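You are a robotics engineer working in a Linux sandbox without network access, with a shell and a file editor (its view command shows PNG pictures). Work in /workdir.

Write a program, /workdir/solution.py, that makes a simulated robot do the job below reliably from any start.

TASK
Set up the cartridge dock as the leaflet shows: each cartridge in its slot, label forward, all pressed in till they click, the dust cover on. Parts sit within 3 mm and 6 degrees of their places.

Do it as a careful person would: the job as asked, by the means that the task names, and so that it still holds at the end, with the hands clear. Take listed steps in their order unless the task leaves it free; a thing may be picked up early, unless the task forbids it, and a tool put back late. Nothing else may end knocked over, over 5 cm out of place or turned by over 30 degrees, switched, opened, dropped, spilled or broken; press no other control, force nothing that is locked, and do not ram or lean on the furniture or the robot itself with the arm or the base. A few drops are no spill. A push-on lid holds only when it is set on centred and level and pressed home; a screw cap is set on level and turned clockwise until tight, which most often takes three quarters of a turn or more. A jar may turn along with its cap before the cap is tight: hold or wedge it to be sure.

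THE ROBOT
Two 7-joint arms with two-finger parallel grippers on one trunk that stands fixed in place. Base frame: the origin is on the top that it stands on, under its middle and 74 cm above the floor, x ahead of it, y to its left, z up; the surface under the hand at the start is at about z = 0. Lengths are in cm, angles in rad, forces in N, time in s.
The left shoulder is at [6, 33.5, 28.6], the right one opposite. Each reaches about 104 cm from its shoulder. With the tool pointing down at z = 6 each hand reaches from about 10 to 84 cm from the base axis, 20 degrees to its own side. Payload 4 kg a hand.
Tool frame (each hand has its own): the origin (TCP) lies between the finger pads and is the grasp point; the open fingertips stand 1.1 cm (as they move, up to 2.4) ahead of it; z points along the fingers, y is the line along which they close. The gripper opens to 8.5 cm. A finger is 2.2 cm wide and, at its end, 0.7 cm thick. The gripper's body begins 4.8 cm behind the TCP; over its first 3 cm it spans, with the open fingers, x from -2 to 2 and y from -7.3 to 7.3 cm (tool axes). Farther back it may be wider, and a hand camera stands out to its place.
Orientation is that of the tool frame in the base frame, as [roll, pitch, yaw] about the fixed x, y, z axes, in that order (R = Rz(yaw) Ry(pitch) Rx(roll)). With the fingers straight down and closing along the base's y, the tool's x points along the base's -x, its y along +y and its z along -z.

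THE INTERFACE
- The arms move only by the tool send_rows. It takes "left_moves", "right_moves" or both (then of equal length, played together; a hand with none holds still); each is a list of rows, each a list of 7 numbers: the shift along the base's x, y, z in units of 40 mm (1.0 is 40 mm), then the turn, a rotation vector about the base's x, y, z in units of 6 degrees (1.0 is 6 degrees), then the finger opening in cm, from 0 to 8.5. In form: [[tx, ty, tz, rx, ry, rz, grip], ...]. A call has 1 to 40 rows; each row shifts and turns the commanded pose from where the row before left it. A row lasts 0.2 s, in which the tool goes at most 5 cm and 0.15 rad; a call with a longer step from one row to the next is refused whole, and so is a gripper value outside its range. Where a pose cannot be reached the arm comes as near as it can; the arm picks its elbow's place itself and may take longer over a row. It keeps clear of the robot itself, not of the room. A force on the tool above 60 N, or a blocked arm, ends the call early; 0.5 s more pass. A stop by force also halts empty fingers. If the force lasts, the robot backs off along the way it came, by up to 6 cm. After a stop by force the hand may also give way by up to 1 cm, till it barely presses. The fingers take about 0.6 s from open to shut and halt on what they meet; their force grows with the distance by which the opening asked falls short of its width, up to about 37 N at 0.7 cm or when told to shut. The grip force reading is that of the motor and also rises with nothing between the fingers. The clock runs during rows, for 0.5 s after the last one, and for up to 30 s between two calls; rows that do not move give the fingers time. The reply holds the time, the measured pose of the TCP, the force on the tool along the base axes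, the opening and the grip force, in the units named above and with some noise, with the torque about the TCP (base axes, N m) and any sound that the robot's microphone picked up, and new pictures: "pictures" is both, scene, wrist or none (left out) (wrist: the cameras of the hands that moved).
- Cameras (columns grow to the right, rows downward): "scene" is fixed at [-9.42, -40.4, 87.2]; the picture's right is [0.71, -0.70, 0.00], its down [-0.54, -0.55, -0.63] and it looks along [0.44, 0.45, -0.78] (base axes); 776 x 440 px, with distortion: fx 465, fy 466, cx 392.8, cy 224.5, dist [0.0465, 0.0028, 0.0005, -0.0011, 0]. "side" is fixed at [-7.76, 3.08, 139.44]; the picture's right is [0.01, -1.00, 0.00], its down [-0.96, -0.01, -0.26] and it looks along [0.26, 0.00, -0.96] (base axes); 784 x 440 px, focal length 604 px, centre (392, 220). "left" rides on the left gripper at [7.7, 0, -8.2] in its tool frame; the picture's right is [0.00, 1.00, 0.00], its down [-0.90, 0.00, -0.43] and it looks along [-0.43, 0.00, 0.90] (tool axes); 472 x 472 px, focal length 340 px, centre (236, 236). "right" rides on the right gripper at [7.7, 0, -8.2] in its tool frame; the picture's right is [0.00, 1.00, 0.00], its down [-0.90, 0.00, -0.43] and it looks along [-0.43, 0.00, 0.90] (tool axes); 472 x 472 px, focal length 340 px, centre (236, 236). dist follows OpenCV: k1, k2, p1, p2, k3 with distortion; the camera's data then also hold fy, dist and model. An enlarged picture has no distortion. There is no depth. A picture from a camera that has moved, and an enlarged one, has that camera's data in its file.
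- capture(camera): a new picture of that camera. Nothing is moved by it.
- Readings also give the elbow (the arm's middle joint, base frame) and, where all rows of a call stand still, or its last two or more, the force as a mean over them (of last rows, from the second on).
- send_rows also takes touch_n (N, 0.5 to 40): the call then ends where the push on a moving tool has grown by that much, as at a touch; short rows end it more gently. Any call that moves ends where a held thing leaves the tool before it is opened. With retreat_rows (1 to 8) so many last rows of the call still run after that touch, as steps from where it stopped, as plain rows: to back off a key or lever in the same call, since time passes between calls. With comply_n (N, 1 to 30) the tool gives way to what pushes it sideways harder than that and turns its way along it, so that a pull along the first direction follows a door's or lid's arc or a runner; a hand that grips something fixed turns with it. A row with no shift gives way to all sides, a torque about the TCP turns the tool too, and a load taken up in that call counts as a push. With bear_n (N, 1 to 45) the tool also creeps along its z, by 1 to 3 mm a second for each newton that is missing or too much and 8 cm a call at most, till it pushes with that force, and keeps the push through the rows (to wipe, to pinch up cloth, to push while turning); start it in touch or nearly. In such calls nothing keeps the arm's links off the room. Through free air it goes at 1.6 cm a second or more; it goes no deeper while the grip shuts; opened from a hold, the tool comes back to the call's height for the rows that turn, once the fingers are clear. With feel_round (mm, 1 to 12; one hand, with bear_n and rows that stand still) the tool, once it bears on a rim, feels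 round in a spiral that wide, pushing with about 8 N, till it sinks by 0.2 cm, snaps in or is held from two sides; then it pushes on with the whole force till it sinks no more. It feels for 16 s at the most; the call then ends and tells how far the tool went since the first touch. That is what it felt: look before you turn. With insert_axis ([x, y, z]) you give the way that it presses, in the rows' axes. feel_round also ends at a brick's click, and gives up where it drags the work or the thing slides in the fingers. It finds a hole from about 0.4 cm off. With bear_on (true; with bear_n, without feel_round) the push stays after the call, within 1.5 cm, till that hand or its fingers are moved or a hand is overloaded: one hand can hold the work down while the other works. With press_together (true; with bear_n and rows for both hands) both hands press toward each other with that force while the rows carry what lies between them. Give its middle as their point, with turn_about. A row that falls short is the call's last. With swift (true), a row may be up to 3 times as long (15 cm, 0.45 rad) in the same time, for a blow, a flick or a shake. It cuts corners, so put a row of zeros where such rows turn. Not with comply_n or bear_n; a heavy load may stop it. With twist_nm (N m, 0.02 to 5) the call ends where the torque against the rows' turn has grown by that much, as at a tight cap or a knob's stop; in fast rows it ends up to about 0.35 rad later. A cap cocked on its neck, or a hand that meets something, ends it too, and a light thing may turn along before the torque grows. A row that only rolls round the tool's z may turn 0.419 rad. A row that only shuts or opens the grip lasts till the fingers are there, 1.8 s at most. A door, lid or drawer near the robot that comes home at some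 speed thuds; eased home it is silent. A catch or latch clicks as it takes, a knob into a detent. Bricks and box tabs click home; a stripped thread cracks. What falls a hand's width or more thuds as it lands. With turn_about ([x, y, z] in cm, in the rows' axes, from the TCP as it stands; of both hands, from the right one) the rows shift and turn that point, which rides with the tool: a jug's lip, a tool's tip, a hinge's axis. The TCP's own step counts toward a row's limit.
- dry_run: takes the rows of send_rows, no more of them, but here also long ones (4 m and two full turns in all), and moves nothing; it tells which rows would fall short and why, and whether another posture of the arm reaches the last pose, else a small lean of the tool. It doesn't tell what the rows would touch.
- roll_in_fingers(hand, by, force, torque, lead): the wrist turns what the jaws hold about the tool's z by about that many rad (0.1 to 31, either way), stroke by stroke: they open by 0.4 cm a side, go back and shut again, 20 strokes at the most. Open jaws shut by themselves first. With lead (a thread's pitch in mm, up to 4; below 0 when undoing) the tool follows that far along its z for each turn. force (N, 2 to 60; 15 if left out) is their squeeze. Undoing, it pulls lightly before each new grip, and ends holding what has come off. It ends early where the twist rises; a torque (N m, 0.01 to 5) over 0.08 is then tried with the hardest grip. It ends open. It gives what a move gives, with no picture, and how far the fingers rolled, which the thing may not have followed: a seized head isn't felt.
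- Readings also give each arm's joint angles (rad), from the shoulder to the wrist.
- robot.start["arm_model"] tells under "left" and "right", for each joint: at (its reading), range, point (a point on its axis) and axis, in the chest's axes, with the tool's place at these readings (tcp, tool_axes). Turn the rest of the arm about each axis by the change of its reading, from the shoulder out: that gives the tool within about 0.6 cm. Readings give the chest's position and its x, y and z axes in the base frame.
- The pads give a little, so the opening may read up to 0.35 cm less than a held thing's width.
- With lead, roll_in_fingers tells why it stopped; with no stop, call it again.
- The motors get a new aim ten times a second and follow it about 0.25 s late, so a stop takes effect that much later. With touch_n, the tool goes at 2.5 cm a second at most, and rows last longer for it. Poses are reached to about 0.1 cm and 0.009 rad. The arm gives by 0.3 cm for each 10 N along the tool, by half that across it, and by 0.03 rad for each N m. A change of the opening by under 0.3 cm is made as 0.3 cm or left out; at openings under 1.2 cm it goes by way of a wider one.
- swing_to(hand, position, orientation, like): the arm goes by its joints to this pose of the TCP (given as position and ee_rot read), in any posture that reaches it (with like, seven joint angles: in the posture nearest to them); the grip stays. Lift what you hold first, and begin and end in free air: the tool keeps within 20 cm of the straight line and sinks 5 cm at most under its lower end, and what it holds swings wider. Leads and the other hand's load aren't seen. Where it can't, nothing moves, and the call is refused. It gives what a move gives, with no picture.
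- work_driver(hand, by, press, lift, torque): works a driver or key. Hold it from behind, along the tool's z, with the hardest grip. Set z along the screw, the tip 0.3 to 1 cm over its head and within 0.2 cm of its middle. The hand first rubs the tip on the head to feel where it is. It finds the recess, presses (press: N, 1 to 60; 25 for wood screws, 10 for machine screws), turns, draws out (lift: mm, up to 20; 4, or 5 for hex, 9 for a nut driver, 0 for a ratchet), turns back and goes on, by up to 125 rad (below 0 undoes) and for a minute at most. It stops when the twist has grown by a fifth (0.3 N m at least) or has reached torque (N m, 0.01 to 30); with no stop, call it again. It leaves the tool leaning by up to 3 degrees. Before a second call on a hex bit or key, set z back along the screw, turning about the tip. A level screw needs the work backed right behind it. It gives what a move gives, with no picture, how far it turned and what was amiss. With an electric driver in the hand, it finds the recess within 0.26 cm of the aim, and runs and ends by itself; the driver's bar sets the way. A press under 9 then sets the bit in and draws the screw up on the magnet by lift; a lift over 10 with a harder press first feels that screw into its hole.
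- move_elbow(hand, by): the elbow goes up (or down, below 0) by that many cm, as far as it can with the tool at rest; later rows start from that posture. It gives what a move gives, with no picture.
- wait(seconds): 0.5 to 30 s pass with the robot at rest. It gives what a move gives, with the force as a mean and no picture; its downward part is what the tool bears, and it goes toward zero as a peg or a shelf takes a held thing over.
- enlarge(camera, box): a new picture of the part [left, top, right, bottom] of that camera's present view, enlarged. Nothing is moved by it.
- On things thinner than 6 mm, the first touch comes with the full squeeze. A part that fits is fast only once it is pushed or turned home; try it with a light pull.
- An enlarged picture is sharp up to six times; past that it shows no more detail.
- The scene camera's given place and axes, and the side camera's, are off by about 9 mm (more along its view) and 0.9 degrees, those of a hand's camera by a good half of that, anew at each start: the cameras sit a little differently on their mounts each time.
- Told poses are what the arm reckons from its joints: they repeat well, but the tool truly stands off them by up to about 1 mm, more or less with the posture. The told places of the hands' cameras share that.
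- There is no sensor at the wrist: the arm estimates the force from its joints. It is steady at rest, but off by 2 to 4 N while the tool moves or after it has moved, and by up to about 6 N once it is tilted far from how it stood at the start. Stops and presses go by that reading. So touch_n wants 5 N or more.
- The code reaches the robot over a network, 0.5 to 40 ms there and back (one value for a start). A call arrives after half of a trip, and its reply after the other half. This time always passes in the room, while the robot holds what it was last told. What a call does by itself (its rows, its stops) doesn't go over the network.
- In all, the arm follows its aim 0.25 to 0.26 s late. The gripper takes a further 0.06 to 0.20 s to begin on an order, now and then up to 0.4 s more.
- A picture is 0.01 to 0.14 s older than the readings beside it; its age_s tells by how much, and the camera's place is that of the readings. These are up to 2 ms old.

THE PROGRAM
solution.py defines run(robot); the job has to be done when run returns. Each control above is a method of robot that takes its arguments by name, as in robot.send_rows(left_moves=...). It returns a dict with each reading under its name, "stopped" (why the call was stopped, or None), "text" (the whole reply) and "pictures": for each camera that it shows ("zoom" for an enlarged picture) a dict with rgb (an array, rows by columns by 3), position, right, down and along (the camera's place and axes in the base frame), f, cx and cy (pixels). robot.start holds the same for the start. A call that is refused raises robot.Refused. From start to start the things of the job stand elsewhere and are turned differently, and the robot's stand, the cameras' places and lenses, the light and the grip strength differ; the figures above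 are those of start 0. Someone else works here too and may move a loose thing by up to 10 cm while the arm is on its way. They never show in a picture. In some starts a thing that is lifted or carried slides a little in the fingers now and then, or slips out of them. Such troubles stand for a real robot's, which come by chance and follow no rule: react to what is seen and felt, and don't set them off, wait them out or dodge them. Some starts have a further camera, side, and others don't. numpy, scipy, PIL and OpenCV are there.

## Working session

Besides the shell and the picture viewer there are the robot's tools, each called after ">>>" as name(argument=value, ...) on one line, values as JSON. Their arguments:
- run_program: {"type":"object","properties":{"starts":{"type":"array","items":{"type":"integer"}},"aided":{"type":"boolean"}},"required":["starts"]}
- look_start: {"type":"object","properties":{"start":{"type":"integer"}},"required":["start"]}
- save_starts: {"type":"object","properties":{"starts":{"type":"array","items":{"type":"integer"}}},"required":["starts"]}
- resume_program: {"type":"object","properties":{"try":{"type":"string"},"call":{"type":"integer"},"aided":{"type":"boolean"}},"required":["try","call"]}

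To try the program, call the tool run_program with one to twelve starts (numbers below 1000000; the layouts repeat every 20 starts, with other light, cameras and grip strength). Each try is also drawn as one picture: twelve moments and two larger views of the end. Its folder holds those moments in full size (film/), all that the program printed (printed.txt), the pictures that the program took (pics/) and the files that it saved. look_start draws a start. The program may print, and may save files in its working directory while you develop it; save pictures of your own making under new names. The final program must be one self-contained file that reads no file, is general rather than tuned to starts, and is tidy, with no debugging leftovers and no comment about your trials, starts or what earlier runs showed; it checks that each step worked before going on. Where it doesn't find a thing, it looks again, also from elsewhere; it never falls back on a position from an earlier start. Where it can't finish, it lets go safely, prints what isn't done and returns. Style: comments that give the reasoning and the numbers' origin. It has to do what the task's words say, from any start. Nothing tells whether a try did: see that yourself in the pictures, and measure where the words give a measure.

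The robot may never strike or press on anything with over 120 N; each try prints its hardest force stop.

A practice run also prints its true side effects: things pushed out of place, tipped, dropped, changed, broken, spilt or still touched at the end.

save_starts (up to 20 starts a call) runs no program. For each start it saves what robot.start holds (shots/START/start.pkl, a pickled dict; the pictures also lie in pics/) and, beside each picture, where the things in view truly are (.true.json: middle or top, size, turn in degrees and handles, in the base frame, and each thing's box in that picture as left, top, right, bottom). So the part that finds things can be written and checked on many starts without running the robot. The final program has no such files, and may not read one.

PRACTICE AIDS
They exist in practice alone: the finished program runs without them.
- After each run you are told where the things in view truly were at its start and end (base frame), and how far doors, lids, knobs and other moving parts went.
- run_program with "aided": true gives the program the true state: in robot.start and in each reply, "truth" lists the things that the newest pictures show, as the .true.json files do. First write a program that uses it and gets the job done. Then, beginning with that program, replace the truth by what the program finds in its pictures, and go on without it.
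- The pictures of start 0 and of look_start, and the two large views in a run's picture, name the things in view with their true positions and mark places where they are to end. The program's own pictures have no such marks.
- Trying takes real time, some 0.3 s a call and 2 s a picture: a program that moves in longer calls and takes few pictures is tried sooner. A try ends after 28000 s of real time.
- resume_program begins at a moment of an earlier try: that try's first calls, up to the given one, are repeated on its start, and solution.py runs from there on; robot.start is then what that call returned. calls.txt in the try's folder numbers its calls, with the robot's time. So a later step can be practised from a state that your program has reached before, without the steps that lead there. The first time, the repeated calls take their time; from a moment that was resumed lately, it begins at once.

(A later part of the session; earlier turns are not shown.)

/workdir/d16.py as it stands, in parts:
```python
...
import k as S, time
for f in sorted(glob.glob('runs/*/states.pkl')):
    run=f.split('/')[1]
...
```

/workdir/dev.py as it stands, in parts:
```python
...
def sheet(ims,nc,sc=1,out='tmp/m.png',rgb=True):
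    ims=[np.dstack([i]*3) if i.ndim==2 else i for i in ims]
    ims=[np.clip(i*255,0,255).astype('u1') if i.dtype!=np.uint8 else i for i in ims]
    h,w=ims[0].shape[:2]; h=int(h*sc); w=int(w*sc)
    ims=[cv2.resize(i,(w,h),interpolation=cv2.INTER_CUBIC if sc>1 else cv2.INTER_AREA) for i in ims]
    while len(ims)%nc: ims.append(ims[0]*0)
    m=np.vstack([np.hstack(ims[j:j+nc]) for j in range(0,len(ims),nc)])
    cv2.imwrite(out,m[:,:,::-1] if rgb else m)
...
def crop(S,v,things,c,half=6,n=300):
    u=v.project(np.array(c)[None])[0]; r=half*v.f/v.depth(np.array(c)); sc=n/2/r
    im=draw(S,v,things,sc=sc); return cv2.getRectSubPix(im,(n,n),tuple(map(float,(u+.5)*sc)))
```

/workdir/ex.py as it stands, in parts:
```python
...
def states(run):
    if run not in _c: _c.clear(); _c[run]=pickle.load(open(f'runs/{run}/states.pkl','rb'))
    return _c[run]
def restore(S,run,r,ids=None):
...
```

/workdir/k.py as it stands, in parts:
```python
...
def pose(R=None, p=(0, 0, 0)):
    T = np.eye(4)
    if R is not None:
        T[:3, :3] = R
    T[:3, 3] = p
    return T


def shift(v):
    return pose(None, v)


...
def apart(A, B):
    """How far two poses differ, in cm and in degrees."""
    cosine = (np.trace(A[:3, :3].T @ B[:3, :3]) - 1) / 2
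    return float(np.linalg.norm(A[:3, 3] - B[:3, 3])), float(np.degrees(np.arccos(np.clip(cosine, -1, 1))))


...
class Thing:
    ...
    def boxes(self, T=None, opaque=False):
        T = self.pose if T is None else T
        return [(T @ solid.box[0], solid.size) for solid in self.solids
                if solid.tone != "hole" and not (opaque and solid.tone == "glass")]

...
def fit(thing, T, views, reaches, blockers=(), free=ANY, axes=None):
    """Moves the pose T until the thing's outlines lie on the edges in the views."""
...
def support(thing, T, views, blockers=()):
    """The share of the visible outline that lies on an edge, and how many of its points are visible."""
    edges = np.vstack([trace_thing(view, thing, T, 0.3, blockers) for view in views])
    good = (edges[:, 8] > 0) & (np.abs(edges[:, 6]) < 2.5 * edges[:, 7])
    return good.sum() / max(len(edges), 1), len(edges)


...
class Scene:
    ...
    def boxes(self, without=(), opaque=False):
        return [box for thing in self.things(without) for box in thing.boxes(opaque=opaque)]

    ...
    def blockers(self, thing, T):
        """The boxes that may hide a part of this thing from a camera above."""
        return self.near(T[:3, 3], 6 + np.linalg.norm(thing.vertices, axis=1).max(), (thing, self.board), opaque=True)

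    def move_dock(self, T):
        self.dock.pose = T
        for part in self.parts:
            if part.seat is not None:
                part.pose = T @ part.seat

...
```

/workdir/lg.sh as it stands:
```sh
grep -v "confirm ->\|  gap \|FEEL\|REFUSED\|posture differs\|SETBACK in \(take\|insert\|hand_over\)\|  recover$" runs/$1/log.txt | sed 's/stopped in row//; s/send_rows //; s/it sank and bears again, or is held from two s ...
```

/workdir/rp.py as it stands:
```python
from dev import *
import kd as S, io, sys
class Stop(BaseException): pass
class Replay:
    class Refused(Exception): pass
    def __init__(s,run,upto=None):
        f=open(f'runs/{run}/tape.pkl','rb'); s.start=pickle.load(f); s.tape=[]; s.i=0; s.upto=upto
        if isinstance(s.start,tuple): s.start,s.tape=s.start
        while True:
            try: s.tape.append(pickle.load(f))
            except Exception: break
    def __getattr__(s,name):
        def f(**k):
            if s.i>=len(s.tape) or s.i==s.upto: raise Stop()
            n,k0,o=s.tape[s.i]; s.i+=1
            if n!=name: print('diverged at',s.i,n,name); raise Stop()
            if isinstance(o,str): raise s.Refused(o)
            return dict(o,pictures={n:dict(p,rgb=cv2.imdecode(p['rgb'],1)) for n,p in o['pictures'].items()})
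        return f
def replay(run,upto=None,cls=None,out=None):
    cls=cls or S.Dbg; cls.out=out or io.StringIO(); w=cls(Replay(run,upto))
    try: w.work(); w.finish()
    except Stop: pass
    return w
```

>>> run_program(starts=[101,102,104,105,107,109], aided=true)

```text
start 101: the program ran to its end; ended at 403 s after 245 calls; force stops 0; side effects: none; picture: runs/024_start101/film.png
truly, at the start (base frame, cm): dust cover middle [44.0, 34.6, 4.3], turned -80.0 degrees; purple design cartridge middle [18.0, -6.5, 1.7], turned -177.0 degrees; yellow design cartridge middle [28.2, -23.4, 1.7], turned 93.0 degrees; green design cartridge middle [27.2, 25.0, 3.7], turned -167.0 degrees; red design cartridge middle [13.8, 15.5, 1.1], turned 93.0 degrees; blue design cartridge middle [24.1, -0.2, 1.7], turned -58.0 degrees; orange design cartridge middle [13.7, -21.1, 1.2], turned 121.0 degrees; link stick middle [22.0, 3.0, 3.2], turned -90.0 degrees; selector knob middle [17.9, -33.9, 0.9], turned -131.0 degrees; cartridge dock middle [36.0, 3.0, 3.2], turned -90.0 degrees; blue project board middle [32.5, 3.0, 1.0], turned -90.0 degrees; dock leaflet middle [60.2, 1.0, 13.3], turned -90.0 degrees
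truly, at the end (base frame, cm): dust cover middle [36.0, 5.3, 7.7], turned -90.0 degrees; purple design cartridge middle [18.0, -6.5, 1.7], turned -177.0 degrees; yellow design cartridge middle [28.2, -23.4, 1.7], turned 93.0 degrees; green design cartridge middle [27.2, 25.0, 3.7], turned -167.0 degrees; red design cartridge middle [13.8, 15.5, 1.1], turned 93.0 degrees; blue design cartridge middle [24.1, -0.2, 1.7], turned -58.0 degrees; orange design cartridge middle [13.7, -21.1, 1.2], turned 121.0 degrees; link stick middle [38.9, -6.4, 5.2], turned -91.0 degrees; selector knob middle [17.9, -33.9, 0.9], turned -131.0 degrees
undone ['purple cartridge', 'yellow cartridge', 'green cartridge', 'red cartridge', 'blue cartridge', 'orange cartridge', 'knob'] setbacks [0, 0, 0, 0, 0, 0, 0, 0, 0] time 403 cpu 32

start 102: the program ran to its end; ended at 462 s after 319 calls; force stops 0; side effects: none; picture: runs/024_start102/film.png
truly, at the start (base frame, cm): dust cover middle [41.0, 30.5, 4.3], turned -90.0 degrees; purple design cartridge middle [26.4, 34.8, 1.7], turned -95.0 degrees; yellow design cartridge middle [27.3, -17.5, 1.7], turned 111.0 degrees; green design cartridge middle [50.1, 35.1, 1.3], turned -88.0 degrees; red design cartridge middle [18.3, 14.5, 1.7], turned 180.0 degrees; blue design cartridge middle [23.5, 28.7, 3.7], turned 152.0 degrees; orange design cartridge middle [19.3, 5.0, 1.7], turned -93.0 degrees; link stick middle [22.0, 8.0, 3.2], turned -90.0 degrees; selector knob middle [19.2, -25.8, 1.5], turned -141.0 degrees; dock leaflet middle [59.5, 8.0, 13.3], turned -90.0 degrees; cartridge dock middle [36.0, 8.0, 3.2], turned -90.0 degrees; blue project board middle [32.5, 8.0, 1.0], turned -90.0 degrees
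truly, at the end (base frame, cm): dust cover middle [35.9, 10.3, 7.7], turned -90.0 degrees; purple design cartridge middle [26.4, 34.8, 1.7], turned -95.0 degrees; yellow design cartridge middle [27.3, -17.5, 1.7], turned 111.0 degrees; green design cartridge middle [50.1, 35.1, 1.3], turned -88.0 degrees; red design cartridge middle [18.3, 14.5, 1.7], turned 180.0 degrees; blue design cartridge middle [33.6, 10.4, 5.7], turned -89.0 degrees; orange design cartridge middle [19.3, 5.0, 1.7], turned -93.0 degrees; link stick middle [22.0, 8.0, 3.2], turned -90.0 degrees; selector knob middle [19.2, -25.8, 1.5], turned -141.0 degrees
undone ['purple cartridge', 'yellow cartridge', 'green cartridge', 'red cartridge', 'orange cartridge', 'link stick', 'knob'] setbacks [0, 0, 0, 0, 0, 0, 0, 0, 2] time 462 cpu 40

start 104: the program ran to its end; ended at 384 s after 234 calls; force stops 0; side effects: none; picture: runs/024_start104/film.png
truly, at the start (base frame, cm): dust cover middle [41.0, 20.5, 4.3], turned -90.0 degrees; purple design cartridge middle [23.3, 24.3, 1.7], turned 105.0 degrees; yellow design cartridge middle [34.5, -31.1, 1.7], turned -76.0 degrees; green design cartridge middle [30.2, 24.4, 1.7], turned 165.0 degrees; red design cartridge middle [18.0, -23.3, 1.7], turned 150.0 degrees; blue design cartridge middle [21.6, 19.1, 3.7], turned -172.0 degrees; orange design cartridge middle [18.5, -3.1, 1.7], turned -179.0 degrees; link stick middle [22.0, -2.0, 3.2], turned -90.0 degrees; selector knob middle [17.5, -33.3, 1.8], turned 83.0 degrees; dock leaflet middle [59.9, 2.5, 13.3], turned -89.0 degrees; cartridge dock middle [36.0, -2.0, 3.2], turned -90.0 degrees; blue project board middle [32.5, -2.0, 1.0], turned -90.0 degrees
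truly, at the end (base frame, cm): dust cover middle [35.7, 0.7, 8.3], turned -90.0 degrees; purple design cartridge middle [38.3, 5.7, 5.8], turned -90.0 degrees; yellow design cartridge middle [34.5, -31.1, 1.7], turned -76.0 degrees; green design cartridge middle [30.2, 24.4, 1.7], turned 165.0 degrees; red design cartridge middle [18.0, -23.3, 1.7], turned 150.0 degrees; blue design cartridge middle [21.6, 19.1, 3.7], turned -172.0 degrees; orange design cartridge middle [18.5, -3.1, 1.7], turned -179.0 degrees; link stick middle [22.0, -2.0, 3.2], turned -90.0 degrees; selector knob middle [17.5, -33.3, 1.8], turned 83.0 degrees
undone ['yellow cartridge', 'green cartridge', 'red cartridge', 'blue cartridge', 'orange cartridge', 'link stick', 'knob'] setbacks [0, 0, 0, 0, 0, 0, 0, 0, 0] time 384 cpu 32

start 105: the program ran to its end; ended at 432 s after 284 calls; force stops 0; side effects: none; picture: runs/024_start105/film.png
truly, at the start (base frame, cm): dust cover middle [41.0, 30.5, 4.3], turned -90.0 degrees; purple design cartridge middle [26.2, 16.8, 1.7], turned 166.0 degrees; yellow design cartridge middle [27.5, -2.1, 1.7], turned 0.0 degrees; green design cartridge middle [31.4, 37.3, 1.7], turned 129.0 degrees; red design cartridge middle [18.4, 20.8, 1.7], turned -81.0 degrees; blue design cartridge middle [23.7, 30.0, 1.7], turned -91.0 degrees; orange design cartridge middle [12.8, 7.8, 0.8], turned 86.0 degrees; link stick middle [22.0, 8.0, 3.2], turned -90.0 degrees; selector knob middle [11.7, -21.2, 0.9], turned 52.0 degrees; dock leaflet middle [60.1, 6.9, 13.3], turned -91.0 degrees; cartridge dock middle [36.0, 8.0, 3.2], turned -90.0 degrees; blue project board middle [32.5, 8.0, 1.0], turned -90.0 degrees
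truly, at the end (base frame, cm): dust cover middle [36.1, 10.4, 7.7], turned -90.0 degrees; purple design cartridge middle [26.2, 16.8, 1.7], turned 166.0 degrees; yellow design cartridge middle [27.5, -2.1, 1.7], turned 0.0 degrees; green design cartridge middle [31.4, 37.3, 1.7], turned 129.0 degrees; red design cartridge middle [18.4, 20.8, 1.7], turned -81.0 degrees; blue design cartridge middle [33.7, 10.4, 5.7], turned -90.0 degrees; orange design cartridge middle [12.8, 7.8, 0.8], turned 86.0 degrees; link stick middle [22.0, 8.0, 3.2], turned -90.0 degrees; selector knob middle [11.7, -21.2, 0.9], turned 52.0 degrees
undone ['purple cartridge', 'yellow cartridge', 'green cartridge', 'red cartridge', 'orange cartridge', 'link stick', 'knob'] setbacks [0, 0, 0, 0, 0, 0, 0, 0, 0] time 432 cpu 36

start 107: the program ran to its end; ended at 391 s after 258 calls; force stops 0; side effects: none; picture: runs/024_start107/film.png
truly, at the start (base frame, cm): dust cover middle [43.0, 39.7, 4.3], turned 74.0 degrees; purple design cartridge middle [18.7, 30.9, 1.7], turned -94.0 degrees; yellow design cartridge middle [33.8, -16.6, 1.7], turned 39.0 degrees; green design cartridge middle [28.4, 31.8, 1.7], turned 93.0 degrees; red design cartridge middle [18.9, -16.3, 1.7], turned 110.0 degrees; blue design cartridge middle [14.8, 20.8, 1.3], turned 59.0 degrees; orange design cartridge middle [24.4, 22.4, 3.7], turned 38.0 degrees; link stick middle [22.0, 8.0, 3.2], turned -90.0 degrees; selector knob middle [16.7, -26.1, 1.4], turned 26.0 degrees; dock leaflet middle [59.5, 8.0, 13.3], turned -90.0 degrees; cartridge dock middle [36.0, 8.0, 3.2], turned -90.0 degrees; blue project board middle [32.5, 8.0, 1.0], turned -90.0 degrees
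truly, at the end (base frame, cm): dust cover middle [35.9, 10.5, 7.7], turned 90.0 degrees; purple design cartridge middle [18.7, 30.9, 1.7], turned -94.0 degrees; yellow design cartridge middle [33.8, -16.6, 1.7], turned 39.0 degrees; green design cartridge middle [28.4, 31.8, 1.7], turned 93.0 degrees; red design cartridge middle [18.9, -16.3, 1.7], turned 110.0 degrees; blue design cartridge middle [14.8, 20.8, 1.3], turned 59.0 degrees; orange design cartridge middle [24.4, 22.4, 3.7], turned 38.0 degrees; link stick middle [39.0, -1.4, 5.2], turned -88.0 degrees; selector knob middle [16.7, -26.1, 1.4], turned 26.0 degrees
undone ['purple cartridge', 'yellow cartridge', 'green cartridge', 'red cartridge', 'blue cartridge', 'orange cartridge', 'knob'] setbacks [0, 0, 0, 0, 0, 0, 0, 0, 0] time 391 cpu 29

start 109: the program ran to its end; ended at 423 s after 244 calls; force stops 0; side effects: none; picture: runs/024_start109/film.png
truly, at the start (base frame, cm): dust cover middle [30.6, 37.8, 4.3], turned -166.0 degrees; purple design cartridge middle [14.9, 7.1, 1.3], turned 134.0 degrees; yellow design cartridge middle [29.8, -18.3, 1.7], turned 162.0 degrees; green design cartridge middle [49.3, 36.2, 1.5], turned -126.0 degrees; red design cartridge middle [18.3, -4.9, 1.7], turned 0.0 degrees; blue design cartridge middle [16.3, 19.1, 1.7], turned -114.0 degrees; orange design cartridge middle [12.0, -16.6, 0.8], turned 125.0 degrees; link stick middle [22.0, 8.0, 3.2], turned -90.0 degrees; selector knob middle [18.3, -25.8, 1.5], turned 2.0 degrees; dock leaflet middle [59.5, 8.0, 13.3], turned -90.0 degrees; cartridge dock middle [36.0, 8.0, 3.2], turned -90.0 degrees; blue project board middle [32.5, 8.0, 1.0], turned -90.0 degrees
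truly, at the end (base frame, cm): dust cover middle [35.9, 10.5, 7.7], turned -90.0 degrees; purple design cartridge middle [14.9, 7.1, 1.3], turned 134.0 degrees; yellow design cartridge middle [29.8, -18.3, 1.7], turned 162.0 degrees; green design cartridge middle [49.4, 36.2, 1.5], turned -126.0 degrees; red design cartridge middle [18.3, -4.9, 1.7], turned 0.0 degrees; blue design cartridge middle [16.2, 19.1, 1.7], turned -114.0 degrees; orange design cartridge middle [12.0, -16.6, 0.8], turned 125.0 degrees; link stick middle [22.0, 8.0, 3.2], turned -90.0 degrees; selector knob middle [33.2, -1.4, 5.4], turned 2.0 degrees
undone ['purple cartridge', 'yellow cartridge', 'green cartridge', 'red cartridge', 'blue cartridge', 'orange cartridge', 'link stick'] setbacks [0, 0, 0, 0, 0, 0, 0, 0, 0] time 423 cpu 58
```

```bash
cd /workdir; for s in 101 102 104 105 107 109; do echo == $s; sh lg.sh 024_start$s 130 | sed -n '/STAGED shallow/,$p' | grep -v "locate [a-z]\|dock err\|  take\|insert\|press \|measure_grip\|finish\|^Setback: the .* not in its\|[0-9]  check_dock" | cut -c19-; done
```

```text
== 101
   STAGED shallow
   SETBACK in check_dock the link stick is not in its place 
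 locate -> true [38.9, -6.4, 6.3] t2 err [0.0, -0.0, 0.09] t0.5 y-0.7
   !! touch [1.0, 0.0, -0.0] 0.88 proud 0.58
   !! touch heard: snap [-1.0, -0.0, 1.0] 0.88 proud 0.02
   let_go off dock [0.14 2.35]
 locate -> true [44.0, 34.6, 4.3] t0 err [-0.1, 0.05, 0.0] t0.2 y0.2
   !! touch [2.0, 1.0, 1.0] 1.4 proud 0.58
   let_go off dock [0.72 1.32]
   STAGED askew (0.45, 0, 0)
   SETBACK in check_dock the dust cover is not in its place 
 locate -> true [36.3, 5.4, 8.0] t4 err [-0.02, 0.02, 0.03] t-0.1 y-0.2
     !! touch [2.0, 1.0, 0.0] 1.4 proud 0.09
     !! touch [2.0, 1.0, -1.0] 1.4 proud 0.08
     let_go off dock [0.15 0.48]
== 102
   STAGED shallow
   SETBACK in check_dock the blue is not in its place 
 locate -> true [33.7, 10.5, 6.8] t1 err [-0.17, -0.01, 0.03] t1.5 y0.4
   !! touch [2.0, -1.0, 1.0] 1.58 proud 0.60
   !! touch heard: snap [3.0, -1.0, 0.0] 1.58 proud 0.03
   let_go off dock [0.12 2.91]
 locate -> true [41.0, 30.5, 4.3] t0 err [-0.09, 0.03, -0.04] t0.6 y0.0
cover slipped out of the left hand.
 locate -> true [41.4, 30.5, 4.3] t0 err [-0.02, 0.03, -0.0] t0.3 y-0.1
cover slipped out of the left hand.
 locate -> true [41.7, 30.6, 4.3] t0 err [-0.08, -0.05, -0.02] t0.3 y-0.0
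   !! touch [1.0, -1.0, 1.0] 1.39 proud 0.72
   let_go off dock [0.88 1.06]
   STAGED askew (0.45, 0, 0)
   SETBACK in check_dock the dust cover is not in its place 
 locate -> true [36.4, 10.2, 8.3] t0 err [-0.09, -0.03, -0.01] t1.0 y-0.1
     !! touch [0.0, -0.0, 1.0] 1.39 proud 0.04
     !! touch [0.0, -0.0, 1.0] 1.39 proud 0.04
     let_go off dock [0.05 0.31]
 dock at [35.9, 8.0, 4.3] [0.7, 0.1, -0.4, 0.3, -0.1, -1.0, 0.5] [1.2, -0.2, -0.8, -0.4, 0.2, 0.5, 0.2]
== 104
   STAGED shallow
   SETBACK in check_dock the purple is not in its place 
 locate -> true [38.3, 5.7, 6.8] t2 err [-0.13, -0.02, -0.06] t-0.2 y0.1
   !! touch [0.0, -0.0, -0.0] 1.6 proud 0.55
   !! touch heard: snap [0.0, 0.0, -0.0] 1.6 proud 0.09
   let_go off dock [0.24 1.37]
 locate -> true [41.0, 20.5, 4.3] t0 err [-0.14, 0.02, 0.07] t2.8 y0.0
   !! touch [0.0, -1.0, -0.0] 1.4 proud 0.67
   let_go off dock [0.8  0.29]
   STAGED askew (-0.4, 0.3, 0)
== 105
   STAGED shallow
   SETBACK in check_dock the blue is not in its place 
 locate -> true [33.7, 11.2, 6.4] t22 err [-0.06, -0.16, -0.02] t-1.0 y-0.0
     !! touch [1.0, 1.0, 3.0] 1.6 proud 1.19
     !! sank heard: snap [1.0, -1.0, 4.0] 1.6 proud 0.04
     let_go off dock [0.04 0.45]
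 locate -> true [41.0, 30.5, 4.3] t0 err [-0.01, -0.11, -0.0] t0.6 y0.0
   !! touch [0.0, 0.0, 2.0] 1.4 proud 0.54
   let_go off dock [0.68 0.8 ]
   STAGED askew (-0.4, 0.3, 0)
   SETBACK in check_dock the dust cover is not in its place 
 locate -> true [35.7, 10.6, 8.3] t0 err [0.02, -0.13, -0.02] t0.4 y-0.3
     !! touch [-1.0, -1.0, 1.0] 1.4 proud 0.01
     !! touch [0.0, -2.0, -1.0] 1.4 proud -0.00
     let_go off dock [0.04 0.27]
== 107
   STAGED shallow
   SETBACK in check_dock the link stick is not in its place 
 locate -> true [39.1, -1.4, 6.3] t2 err [-0.13, 0.03, 0.05] t-0.4 y0.5
   !! touch [2.0, -1.0, 3.0] 0.89 proud 0.58
   !! None heard: snap [-0.0, 6.0, 26.0] 0.89 proud -0.00
   let_go off dock [0.11 1.98]
 locate -> true [43.0, 39.7, 4.3] t0 err [-0.09, -0.02, 0.0] t0.4 y0.0
   !! touch [2.0, -1.0, 2.0] 1.39 proud 0.25
   let_go off dock [0.53 0.8 ]
   STAGED askew (0, 0.5, 0)
   SETBACK in check_dock the dust cover is not in its place 
 locate -> true [36.0, 11.0, 8.0] t2 err [-0.07, -0.05, 0.07] t-0.1 y0.3
     !! touch [3.0, 1.0, 1.0] 1.39 proud -0.07
     !! touch [1.0, 2.0, 3.0] 1.39 proud -0.07
     let_go off dock [0.07 0.16]
 dock at [35.9, 8.0, 4.3] [-0.3, -0.1, -0.1, 0.7, 0.7, -0.3, 0.1] [1.4, 0.5, -0.4, 0.4, 0.0, 0.2, 0.2]
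== 109
   STAGED shallow
 locate -> true [30.6, 37.8, 4.3] t0 err [0.06, 0.04, 0.06] t0.4 y-0.5
   !! touch [2.0, -1.0, -0.0] 1.39 proud 0.65
   let_go off dock [0.89 1.91]
   STAGED askew (0.3, -0.5, 0)
   SETBACK in check_dock the dust cover is not in its place 
 locate -> true [36.4, 9.8, 8.3] t0 err [0.01, 0.04, 0.02] t0.3 y-0.2
     !! touch [2.0, 0.0, -2.0] 1.39 proud 0.55
     !! sank [1.0, 1.0, 1.0] 1.39 proud -0.02
     !! touch [2.0, 1.0, 0.0] 1.39 proud -0.02
     let_go off dock [0.13 0.43]
```

```bash
cd /workdir; export OMP_NUM_THREADS=1 OPENBLAS_NUM_THREADS=1; (python ex.py 024_start104 024_start101 024_start102 > /dev/null & python ex.py 024_start105 024_start107 024_start109 >/dev/null; wait); cat > d25.py <<'E'
from ex import *
import k as S
ims=[]
for f in sorted(glob.glob('runs/*/states.pkl')):
    run=f.split('/')[1]
    for r in states(run)['recs']:
        if r['kind']=='dock' and len(r['views'])>1 and r['seats']['dust cover'] is not None:
            w,V,P=restore(S,run,r); sc=w.scene; p=sc.cover; bl=sc.blockers(p,p.pose)
            if run<'023':
                T=S.fit(sc.dock,sc.dock.pose,V,(0.6,0.4,0.2,0.15),[b for q in sc.parts for b in q.boxes(opaque=True) if q.pose is not None] if all(q.pose is not None for q in sc.parts) else (),S.FLAT); sc.move_dock(T)
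            t=r['truth']['dust cover']; td=r['truth']['cartridge dock']; out=[]
            for start in (p.pose,S.shift(0.6*S.Z)@p.pose):
                T=S.fit(p,start,V,(0.6,0.4,0.3,0.2,0.15),bl); out.append(f"{(T-p.pose)[:3,3].round(2)} {S.apart(T,p.pose)[0]:.2f} sup {S.support(p,T,V,bl)[0]:.2f}")
            print(run,r['n'],'true',(np.subtract(t['centre'],td['centre'])-[0,2.4,4.5]).round(1),t.get('tilt'),*out,f'own {S.support(p,p.pose,V,bl)[0]:.2f}')
            if run=='024_start104': ims+=[crop(S,v,[(p,p.pose),(sc.dock,sc.dock.pose)],p.pose[:3,3]-3*S.Z,12,560) for v in V]
sheet(ims,3)
E
python d25.py
```

```text
014_start20 800 true [-0.1  0.   0. ] 0 [-0.04  0.07 -0.04] 0.09 sup 0.65 [-0.04  0.07 -0.04] 0.09 sup 0.65 own 0.64
014_start24 743 true [0.2 0.1 0. ] 0 [ 0.03  0.05 -0.1 ] 0.12 sup 0.70 [ 0.03  0.05 -0.1 ] 0.12 sup 0.70 own 0.63
015_start21 662 true [0. 0. 0.] 0 [-0.03  0.06  0.04] 0.08 sup 0.63 [-0.03  0.06  0.04] 0.08 sup 0.64 own 0.55
015_start23 819 true [0. 0. 0.] 0 [ 0.02 -0.05  0.02] 0.05 sup 0.67 [ 0.02 -0.05  0.02] 0.05 sup 0.67 own 0.66
015_start25 564 true [0.  0.1 0. ] 0 [0.   0.06 0.04] 0.07 sup 0.71 [0.   0.06 0.04] 0.07 sup 0.71 own 0.63
015_start26 519 true [0. 0. 0.] 0 [-0.02  0.    0.  ] 0.02 sup 0.65 [-0.02  0.01  0.  ] 0.02 sup 0.65 own 0.55
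015_start29 608 true [0. 0. 0.] 0 [-0.   -0.04  0.07] 0.08 sup 0.65 [-0.   -0.04  0.07] 0.08 sup 0.65 own 0.58
015_start30 638 true [0.  0.1 0. ] 0 [-0.01  0.03  0.07] 0.07 sup 0.64 [-0.01  0.03  0.07] 0.08 sup 0.63 own 0.60
016_start28 553 true [ 0.  -0.1  0. ] 0 [ 0.   -0.07  0.04] 0.08 sup 0.76 [ 0.   -0.07  0.04] 0.08 sup 0.76 own 0.66
016_start31 596 true [-0.1  0.1  0. ] 0 [-0.05  0.03  0.02] 0.06 sup 0.51 [-0.05  0.03  0.02] 0.06 sup 0.51 own 0.50
016_start33 686 true [0. 0. 0.] 0 [ 0.04 -0.15  0.1 ] 0.18 sup 0.69 [ 0.04 -0.15  0.1 ] 0.18 sup 0.69 own 0.55
016_start34 549 true [0.1 0.  0. ] 0 [ 0.05 -0.02  0.03] 0.06 sup 0.63 [ 0.05 -0.02  0.03] 0.06 sup 0.62 own 0.65
016_start36 616 true [-0.1  0.1  0. ] 0 [-0.06  0.04 -0.01] 0.07 sup 0.61 [-0.06  0.04 -0.  ] 0.07 sup 0.59 own 0.55
016_start37 602 true [0. 0. 0.] 0 [0.02 0.03 0.08] 0.08 sup 0.60 [0.02 0.03 0.08] 0.08 sup 0.60 own 0.50
016_start38 562 true [ 0.  -0.1  0. ] 0 [ 0.03 -0.14  0.07] 0.16 sup 0.58 [ 0.03 -0.14  0.07] 0.16 sup 0.58 own 0.50
016_start39 605 true [-0.1 -0.1  0. ] 0 [-0.07 -0.04  0.05] 0.10 sup 0.64 [-0.07 -0.04  0.05] 0.09 sup 0.64 own 0.55
017_start22 753 true [0.  0.1 0. ] 0 [-0.06  0.08 -0.04] 0.11 sup 0.59 [-0.06  0.08 -0.04] 0.11 sup 0.59 own 0.53
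017_start40 605 true [0. 0. 0.] 0 [-0.02 -0.02  0.08] 0.09 sup 0.59 [-0.01  0.    0.13] 0.13 sup 0.58 own 0.53
017_start43 603 true [ 0.1 -0.1  0. ] 0 [ 0.07 -0.04  0.02] 0.08 sup 0.62 [ 0.07 -0.05  0.02] 0.08 sup 0.62 own 0.56
017_start44 711 true [0.1 0.  0. ] 0 [ 0.03  0.02 -0.01] 0.04 sup 0.67 [ 0.04  0.02 -0.  ] 0.04 sup 0.67 own 0.75
017_start45 674 true [ 0.  -0.1  0. ] 0 [ 0.03 -0.06 -0.01] 0.06 sup 0.75 [ 0.03 -0.06 -0.01] 0.06 sup 0.75 own 0.64
017_start46 638 true [0. 0. 0.] 0 [ 0.02 -0.04  0.06] 0.07 sup 0.56 [ 0.02 -0.04  0.06] 0.07 sup 0.57 own 0.64
017_start47 561 true [0.  0.1 0. ] 0 [-0.03  0.01 -0.07] 0.08 sup 0.51 [-0.06  0.13  0.05] 0.15 sup 0.51 own 0.44
017_start50 622 true [-0.1 -0.1  0. ] 0 [-0.06 -0.11  0.07] 0.14 sup 0.59 [-0.06 -0.11  0.07] 0.14 sup 0.58 own 0.46
017_start52 742 true [ 0.1 -0.1  0. ] 0 [ 0.05 -0.09 -0.02] 0.10 sup 0.64 [ 0.05 -0.08 -0.  ] 0.10 sup 0.62 own 0.56
019_start66 1250 true [-0.1 -0.3  0.3] 2 [-0.03 -0.22  0.24] 0.32 sup 0.56 [-0.03 -0.22  0.24] 0.32 sup 0.56 own 0.39
024_start101 195 true [0.3 0.  0.3] 4 [0.16 0.02 0.33] 0.36 sup 0.65 [0.11 0.01 0.32] 0.33 sup 0.47 own 0.30
024_start101 244 true [ 0.  -0.1  0. ] 0 [ 0.05 -0.06 -0.02] 0.08 sup 0.89 [ 0.05 -0.06 -0.02] 0.08 sup 0.89 own 0.80
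024_start102 265 true [ 0.4 -0.2  0.6] 0 [ 0.07  0.27 -0.05] 0.29 sup 0.46 [ 0.32 -0.18  0.71] 0.80 sup 0.48 own 0.28
024_start102 315 true [-0.1 -0.1  0. ] 0 [-0.08 -0.06 -0.03] 0.11 sup 0.59 [-0.08 -0.06 -0.03] 0.10 sup 0.60 own 0.56
024_start104 232 true [-0.3  0.3  0.6] 0 [-0.07  0.08  0.02] 0.11 sup 0.34 [-0.31  0.35  0.72] 0.86 sup 0.50 own 0.37
024_start105 234 true [-0.3  0.2  0.6] 0 [-0.31  0.2   0.55] 0.67 sup 0.62 [-0.31  0.2   0.55] 0.67 sup 0.62 own 0.27
024_start105 283 true [0.1 0.  0. ] 0 [ 0.06 -0.03 -0.05] 0.09 sup 0.71 [ 0.06 -0.03 -0.05] 0.09 sup 0.71 own 0.64
024_start107 204 true [0.  0.6 0.3] 2 [-0.   -0.33  0.33] 0.46 sup 0.43 [-0.   -0.33  0.33] 0.46 sup 0.43 own 0.18
024_start107 256 true [-0.1  0.1  0. ] 0 [-0.07  0.04  0.03] 0.09 sup 0.57 [-0.07  0.04  0.03] 0.09 sup 0.57 own 0.52
024_start109 190 true [ 0.4 -0.6  0.6] 0 [ 0.18 -0.58  0.19] 0.63 sup 0.34 [ 0.33 -0.57  0.6 ] 0.89 sup 0.39 own 0.25
024_start109 243 true [-0.1  0.1  0. ] 0 [-0.06  0.05  0.03] 0.08 sup 0.63 [-0.06  0.05  0.03] 0.08 sup 0.63 own 0.61
```

```bash
cd /workdir && ls src && wc -l src/*.py && cat mk.sh && cat dbg.py | head -80
```

```text
00_head.py
10_geom.py
20_kin.py
30_body.py
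40_arms.py
45_things.py
50_views.py
55_fit.py
60_scene.py
70_looks.py
80_plans.py
90_work.py
    22 src/00_head.py
    70 src/10_geom.py
    80 src/20_kin.py
    85 src/30_body.py
   285 src/40_arms.py
   179 src/45_things.py
   138 src/50_views.py
   180 src/55_fit.py
   304 src/60_scene.py
   225 src/70_looks.py
   229 src/80_plans.py
   277 src/90_work.py
  2074 total
cat src/*.py > k.py; cat src/*.py dbg.py > solution.py; cp solution.py kd.py; python -c "import kd"


# ---- development only
import pickle, time, traceback
class Tape:
    def __init__(s, robot):
        s.r, s.Refused, s.start, s.fh = robot, robot.Refused, robot.start, open('tape.pkl', 'wb'); s.put(dict(robot.start, pictures={}))
    def put(s, x): pickle.dump(x, s.fh); s.fh.flush()
    def __getattr__(s, name):
        def f(**k):
            try: o = getattr(s.r, name)(**k)
            except s.Refused as e:
                s.put((name, k, str(e))); raise
            c = dict(o); c['pictures'] = {n: dict(p, rgb=cv2.imencode('.png', p['rgb'])[1]) for n, p in (o.get('pictures') or {}).items()}
            s.put((name, k, c)); return o
        return f
def tkey(p): return {'knob': 'selector knob', 'dock': 'cartridge dock'}.get(p.name, p.name.replace(' cartridge', ' design cartridge') if p.name.endswith(' cartridge') else p.name)
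CHAOS = 0
class Dbg(Worker):
    out = None
    def __init__(s, robot):
        s.truth, s.n, s.t, s.depth_, s.f, s.cpu = {}, 0, 0, 0, s.out or open('log.txt', 'w'), time.process_time(); s.maxf = 0
        super().__init__(robot); s.drops = {}; s.rng = np.random.default_rng(int(np.abs(robot.start['left_joint angles']).sum() * 1000 + 10 * np.abs(robot.start['right_position']).sum()))
    def log(s, *a): print(f'{s.n:4d} {s.t:6.1f} c{time.process_time()-s.cpu:4.0f}', '  ' * s.depth_, *a, file=s.f, flush=True)
    def swing_leg(s, arm, a, b):
        p = arm.held
        if p and s.drops.get(p.name, 0) < (2 if p.name == 'knob' else 1) and s.rng.random() < CHAOS * (0.6 if 'cart' in p.name else 1.5):
            s.drops[p.name] = s.drops.get(p.name, 0) + 1
            Worker.swing_leg(s, arm, a, a + s.rng.uniform(.1, 1) * (b - a))
            s.log('CHAOS drop', p.name, p.pose[:3, 3].round(1))
            s.rows(arm, opening=arm.gap + 2, still=5); s.rows(arm, opening=0, still=3)
            s.log('CHAOS: still held?')
        return Worker.swing_leg(s, arm, a, b)
    def err(s, p):
        t = s.truth.get(tkey(p))
        if p.pose is None: return 'none'
        if not t or t['n'] < s.n - 1: return f'at {apply(p.pose, getattr(p, "middle", np.zeros(3))).round(1).tolist()}'
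        if p.name == 'dock': return f"err {np.round(p.pose[:2, 3] - t['centre'][:2], 2).tolist()} yaw {np.degrees(np.arctan2(p.pose[1,0], p.pose[0,0])):.1f}/{t['yaw']}"
        yaw = (np.degrees(np.arctan2(p.pose[1, 1], p.pose[0, 1])) - t['yaw'] + 90) % 180 - 90
        return f"true {t['centre']} t{t.get('tilt',0)} err {np.round(apply(p.pose, p.middle) - t['centre'], 2).tolist()} t{angle_between(p.pose[:3, 2], Z) - t.get('tilt',0):.1f} y{0 if p.name == 'knob' else yaw:.1f}"
    def call(s, c, **k):
        try: o = super().call(c, **k)
        except Refusal as e:
            s.n += 1; s.log('REFUSED', str(e)[:160]); raise
        s.n += 1; s.t = o.get('time_s', s.t)
        tr = o.get('truth') or []
        for t in tr['things'] if isinstance(tr, dict) else tr: s.truth[t['name']] = dict(t, n=s.n)
        heard = [l for l in o['text'].splitlines() if l.startswith('heard')]
        a = s.left if 'left_moves' in k or k.get('hand') == 'left' else s.right
        if o.get('stopped') or heard: s.log('!!', 'touch' if 'as much as was asked' in str(o.get('stopped')) else 'sank' if 'it sank' in str(o.get('stopped')) else str(o.get('stopped'))[:120], *heard, a.force.round(0).tolist(), a.gap, f'proud {(a.held.pose - s.scene.dock.pose @ a.held.goals[0])[2, 3]:.2f}' if a.held else '')
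        if 'feel_round' in k: s.log('FEEL', [l for l in o['text'].splitlines() if 'first touch' in l])
        if c == 'swing_to':
            a = s.left if k['hand'] == 'left' else s.right
            if np.abs(a.q - k['like']).max() > 0.15: s.log('posture differs', (a.q - k['like']).round(2))
        return o
def _wrap(name):
    def f(s, *a, **k):
        d = [x.name for x in a if hasattr(x, 'name')]
        part = next((x for x in a if isinstance(x, Part)), None) or next((x.held for x in a if isinstance(x, Arm)), None)
        if name == 'take': d.append(f'w{a[2].width:.1f} play{a[3]} tilt{tilt_of(a[1].pose @ a[4]):.0f} area{a[2].contact(a[4][None])[0][0]:.2f}')
        quiet = name in ('look_at_grip', 'confirm', 'measure_grip', 'let_go')
        g0 = a[0].grip if name == 'measure_grip' else None; e0 = s.err(part) if g0 is not None else ''
        if not quiet: s.log(name, *d)
        s.depth_ += 1
        try: r = getattr(Worker, name)(s, *a, **k)
        except Setback as e:
            s.log('SETBACK in', name, str(e)[:200], s.err(part) if part else ''); raise
        finally: s.depth_ -= 1
        if name in ('locate', 'confirm'): s.log(name, '->', s.err(part))
        if name == 'insert' or name == 'finish': s.log('dock', s.err(s.scene.dock), *([(1000*a.zeros).round(1).tolist() for a in s.arms] if name == 'finish' else []))
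        if name == 'take': s.log('   gap', a[0].gap, 'force', a[0].force.round(1))
        if name == 'measure_grip': s.log(name, '-> slid', np.round(apart(np.linalg.inv(g0), np.linalg.inv(a[0].grip)), 2), 'same' if g0 is a[0].grip else '', e0, '=>', s.err(part).split('err')[-1])
        if name == 'let_go' and part: s.log(name, 'off dock', np.min([apart(part.pose, s.scene.dock.pose @ g) for g in part.goals], axis=0).round(2))
        if name == 'get_bearings': s.log('dock', s.err(s.scene.dock), [(1000*a.zeros).round(1).tolist() for a in s.arms], len(s.scene.holders), 'unfound', [p.name for p in s.scene.parts if p.pose is None], 'leaflet', s.scene.leaflet.pose is not None)
        return r
    setattr(Dbg, name, f)
for _n in 'get_bearings locate take hand_over set_down insert press check_dock confirm measure_grip look_at_grip let_go refind_dock recover survey finish nudge'.split(): _wrap(_n)
SCEN = 1
def staged(s):
    s.get_bearings(); sc = s.scene
```

```bash
cd /workdir && cat src/90_work.py
```

```text
# ----------------------------------------------------------------------------- doing the job
TOUCH = 8       # N; the force reading is off by up to 4 N while the tool moves
PRESS = 25      # N; the latches take at less, and the fingers hold more
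TRIES = 12      # setbacks allowed for each part


def clicked(reply):
    return any(line.startswith("heard") and ("snap" in line or "click" in line) for line in reply["text"].splitlines())


class Worker(Planner):
    """Brings the parts home one by one. Each step is chosen from the present state, so any step can be redone."""

    def hold(self, arm, part, pinch, grip):
        if part.arm:
            part.arm.held = None
        part.arm, arm.held, arm.pinch, arm.grip = arm, part, pinch, grip

    def let_go(self, arm):
        """Opens the fingers and backs out along them."""
        if arm.held:
            arm.held.arm, arm.held = None, None
        arm.way_out = backed(arm.tool, STANDOFF)
        self.fingers(arm, arm.pinch.width + PLAY)
        self.back_out(arm)

    def back_out(self, arm):
        if arm.way_out is not None:
            goal, arm.way_out = arm.way_out, None
            self.rows(arm, goal, step=1.5)

    def take(self, arm, part, pinch, play, grip, other=None):
        """Goes in to a part, on the table or in the other hand, and closes the fingers on it."""
        tool = part.pose @ grip
        way = self.reach_in(arm, tool, -STANDOFF * tool[:3, 2], pinch.width + play, other, margin=0.5)
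        if not way:
            raise Setback(f"the {arm.name} hand cannot reach the {part.name}")
        self.swing(arm, way[0])
        self.fingers(arm, pinch.width + play)
        arm.way_out = arm.tool
        for distance in (3.5, 3):
            view = self.snap(arm)
            if part.arm is None:
                self.confirm(part, view)
            elif part.shows_to == "other":
                self.measure_grip(part.arm, view, edge_on=True)
            # The table's height is known better than the part's, so the fingertips are kept off it.
            fingers = place_balls(part.pose @ grip, hand_balls(round(pinch.width, 1)))
            lift = shift(max(0.2 - gap_to_boxes(fingers, [TABLE, *self.scene.board.boxes()]), 0) * Z)
            tool = lift @ part.pose @ grip
            self.line(arm, backed(tool, distance), step=1.0, touch_n=TOUCH)
        self.line(arm, tool, step=0.5, touch_n=TOUCH)
        # The pads centre and square the part, so only the depth that was reached counts.
        grip = np.linalg.solve(part.pose, backed(tool, (tool - arm.tool)[:3, 3] @ tool[:3, 2]))
        self.rows(arm, opening=0, still=3)
        if abs(arm.gap - pinch.width) > 0.35:
            gap = arm.gap
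            self.fingers(arm, pinch.width + play)
            raise Setback(f"the fingers closed to {gap:.1f} cm instead of {pinch.width:.1f} cm")
        self.hold(arm, part, pinch, grip)

    def pick(self, part, plan):
        _, arm, pinch, play, grip = plan
        self.rest(arm.other)
        self.take(arm, part, pinch, play, grip)
        part.taken_at = part.setbacks
        arm.way_out = shift(STANDOFF * Z) @ arm.tool
        for goal in part.goals if part.clicks else ():
            # What already stands in its place is pressed again, not pulled: it may be latched after all.
            off = np.linalg.solve(self.scene.dock.pose @ goal, part.pose)
            if np.linalg.norm(off[:2, 3]) < 0.5 and off[2, 3] < part.travel + 0.3 and apart(off, np.eye(4))[1] < 12:
                return self.press(arm, goal, again=True)
        if self.rows(arm, shift(2.5 * Z) @ arm.tool, step=0.5, touch_n=2 * TOUCH)["stopped"]:
            self.let_go(arm)
            raise Setback(f"the {part.name} did not come up")
        self.line(arm, arm.way_out, step=1.5)
        arm.way_out = None

    def nudge(self, part, plan):
        arm, q, tool, push = plan
        self.rest(arm.other)
        self.swing(arm, q)
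        self.fingers(arm, 0)
        arm.way_out = arm.tool
        self.line(arm, tool, step=0.5, touch_n=TOUCH)
        part.pose, part.hint = None, part.pose[:3, 3] + push
        self.rows(arm, shift(push) @ tool, step=0.4, touch_n=TOUCH)
        arm.way_out = backed(arm.tool, STANDOFF)
        self.back_out(arm)

    def fetch(self, part):
        """Picks a part up. If there is no room for that, sets a loose neighbour aside or pushes the part free."""
        self.locate(part)
        for other in self.scene.loose():
            if other.pose is None and other.hint is not None:
                with contextlib.suppress(Setback):
                    self.locate(other)
        if part.pose is None:
            return
        plan = self.plan_pick(part)
        if plan:
            return self.pick(part, plan)
        others = [other for other in self.scene.loose() if other is not part and other.pose is not None]
        for other in sorted(others, key=lambda other: gap_to_boxes(as_balls(part.pose[:3, 3]), other.boxes()))[:3]:
            if self.plan_pick(part, without=(other,)):
                self.locate(other)
                if plan := self.plan_pick(other, aside=True):
                    self.pick(other, plan)
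                    return self.set_down(other.arm, part.hint if part.pose is None else part.pose[:3, 3])
        if part.pose is None:
            return
        plan = self.plan_nudge(part)
        # The holders round it are looked for afresh, in case one of them was a shadow.
        self.scene.holders = [holder for holder in self.scene.holders if apart(holder.pose, part.pose)[0] > 8]
        if plan:
            self.nudge(part, plan)
        raise Setback(f"there was no room for the fingers round the {part.name}")

    def hand_over(self, giver, plan):
        (_, pinch, grip, q), part, taker = plan, giver.held, giver.other
        self.rest(taker)
        self.swing(giver, q)
        self.take(taker, part, pinch, PLAY, grip, giver.behind_fingers(giver.q))
        taker.way_out = None
        self.let_go(giver)
        self.rest(giver)

    def set_down(self, arm, away_from=None):
        plan = self.plan_set_down(arm, away_from)
        if not plan:
            raise Setback(f"there is no place to set the {arm.held.name} down")
        self.rest(arm.other)
        self.swing(arm, plan[1])
        arm.way_out, tool = arm.tool, plan[0] @ arm.grip
        self.line(arm, shift(3 * Z) @ tool, step=1.0, touch_n=TOUCH)
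        self.rows(arm, shift(-0.1 * Z) @ tool, step=0.3, touch_n=6)
        self.let_go(arm)

    def insert(self, arm, plan):
        (_, goal, q), part = plan, arm.held
        self.rest(arm.other)
        self.swing(arm, q)
        if part.shows_to == "other":
            self.look_at_grip(arm)
        view = self.snap(arm)
        if part.shows_to == "own":
            self.measure_grip(arm, view)
        if not view.shows_dock:
            planned = self.scene.dock.pose
            self.refind_dock()
            if apart(planned, self.scene.dock.pose)[0] > 0.5:
                return
            self.rest(arm.other)
            self.swing(arm, q)
        if not np.isfinite(self.seating_cost(part, arm.pinch, arm.grip[None], goal)[0]):
            return
        tool = self.scene.dock.pose @ goal @ arm.grip
        arm.way_out = shift(STANDOFF * Z) @ tool
        self.line(arm, arm.way_out)
        self.line(arm, shift((part.travel + 1.5) * Z) @ tool, step=1.0, touch_n=TOUCH)
        self.line(arm, shift((part.travel + 0.4) * Z) @ tool, step=0.4, touch_n=TOUCH)
        self.press(arm, goal)

    def press(self, arm, goal, again=False):
        """Presses the part home, and lets go only if it went home. A part that is pressed again may not click again."""
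        part = arm.held

        def proud():
            return (part.pose - self.scene.dock.pose @ goal)[2, 3]

        def sink(beyond_home, step, force):
            return self.rows(arm, shift(-(proud() + beyond_home) * Z) @ arm.tool, step=step, touch_n=force)

        self.scene.calibration.doubt_dock(0.1)
        # Only what stops at the mouth feels round for it; a part that is in already would drag the dock about.
        replies = [sink(0.4, 0.2, TOUCH)]
        if proud() > max(part.travel - 0.4, part.travel / 2):
            replies.append(self.rows(arm, still=2, bear_n=PRESS, feel_round=min(4 + 2 * part.misses, 8), insert_axis=[0, 0, -1]))
        # The arm gives by 0.75 cm under the press, and the part may have slid in the fingers.
        if proud() < part.travel - 0.15 and not any(map(clicked, replies)):
            replies.append(sink(1.3, 0.15, PRESS if part.clicks else 2 * TOUCH))
        if not any(map(clicked, replies)) and (proud() > 0.25 or (part.clicks and not again)):
            part.misses += 1
            raise Setback(f"the {part.name} did not go home")
        part.seat = goal
        self.let_go(arm)
        self.scene.move_dock(self.scene.dock.pose)

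    def check_dock(self):
        """Looks the dock over; a part that is not in its place counts as loose again."""
        views = self.inspect(self.scene.dock.pose[:3, 3] + 3 * Z, 26)
        if not any(view.shows_dock for view in views):
            self.refind_dock()
            views = self.inspect(self.scene.dock.pose[:3, 3] + 3 * Z, 26)
        seated = [part for part in self.scene.parts if part.seat is not None]
        covered = self.scene.cover in seated
        for part in seated[-1:] if covered else seated:
            T = fit(part, part.pose, views, (0.6, 0.4, 0.3, 0.2, 0.15), self.scene.blockers(part, part.pose))
            # A plug that is out of its latch stands 0.9 cm proud; a cover with one side on the rim, 0.25 cm.
            if apart(T, part.pose)[0] > (0.65 if part.clicks else 0.22) or self.scene.missing(part, views):
                part.seat, part.pose = None, T
                raise Setback(f"the {part.name} is not in its place")

    def step(self, part):
        """Does the next thing that this part needs."""
        for arm in self.arms:
            if arm.held and arm.held is not part:
                return self.set_down(arm)
        arm = part.arm
        if arm is None:
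            # The last chance to check the other parts is before the cover comes over them.
            if part is self.scene.cover and part.pose is not None and apart(part.pose, self.scene.dock.pose)[0] > 20:
                self.check_dock()
            return self.fetch(part)
        # After two setbacks the grip is suspect, and the part is taken afresh.
        if part.setbacks >= part.taken_at + 2:
            return self.set_down(arm)
        direct = self.plan_seating(arm, part, arm.pinch, arm.grip)
        if not direct or direct[0] > HANDOVER + 3:
            if meeting := self.plan_handover(arm):
                return self.hand_over(arm, meeting)
        return self.insert(arm, direct) if direct else self.set_down(arm)

    def recover(self):
        """Takes stock after a setback and brings both hands into free air."""
        self.call("wait", seconds=1.0)
        for arm in self.arms:
            self.back_out(arm)

    def attempt(self, action, *arguments):
        """Runs a step; tells whether it went through."""
        try:
            action(*arguments)
            return True
        except Setback as setback:
            print(f"Setback: {setback}.")
            with contextlib.suppress(Setback):
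                self.recover()
            return False

    def work(self):
        if not any(self.attempt(self.get_bearings) for _ in range(3)):
            return
        for _ in range(150):
            part = next((part for part in self.scene.parts if part.seat is None), None)
            if part is None:
                if self.attempt(self.check_dock):
                    return
            elif not self.attempt(self.step, part):
                part.setbacks += 1
                if part.setbacks > TRIES:
                    return

    def lower(self, arm):
        """The last resort: the held part goes straight down till it touches something."""
        self.rows(arm, shift(-arm.held.lowest(arm.held.pose) * Z) @ arm.tool, step=0.5, touch_n=6)
        self.let_go(arm)

    def finish(self):
        """Leaves nothing in the hands and both hands clear."""
        for arm in self.arms:
            for action in (self.set_down, self.set_down, self.lower):
                if arm.held:
                    self.attempt(action, arm)
            self.attempt(self.rest, arm)


def run(robot):
    worker = Worker(robot)
    try:
        worker.work()
    finally:
        worker.finish()
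    undone = [part.name for part in worker.scene.parts if part.seat is None]
    print("Not done: " + ", ".join(undone) + "." if undone else "The dock is set up.")
```

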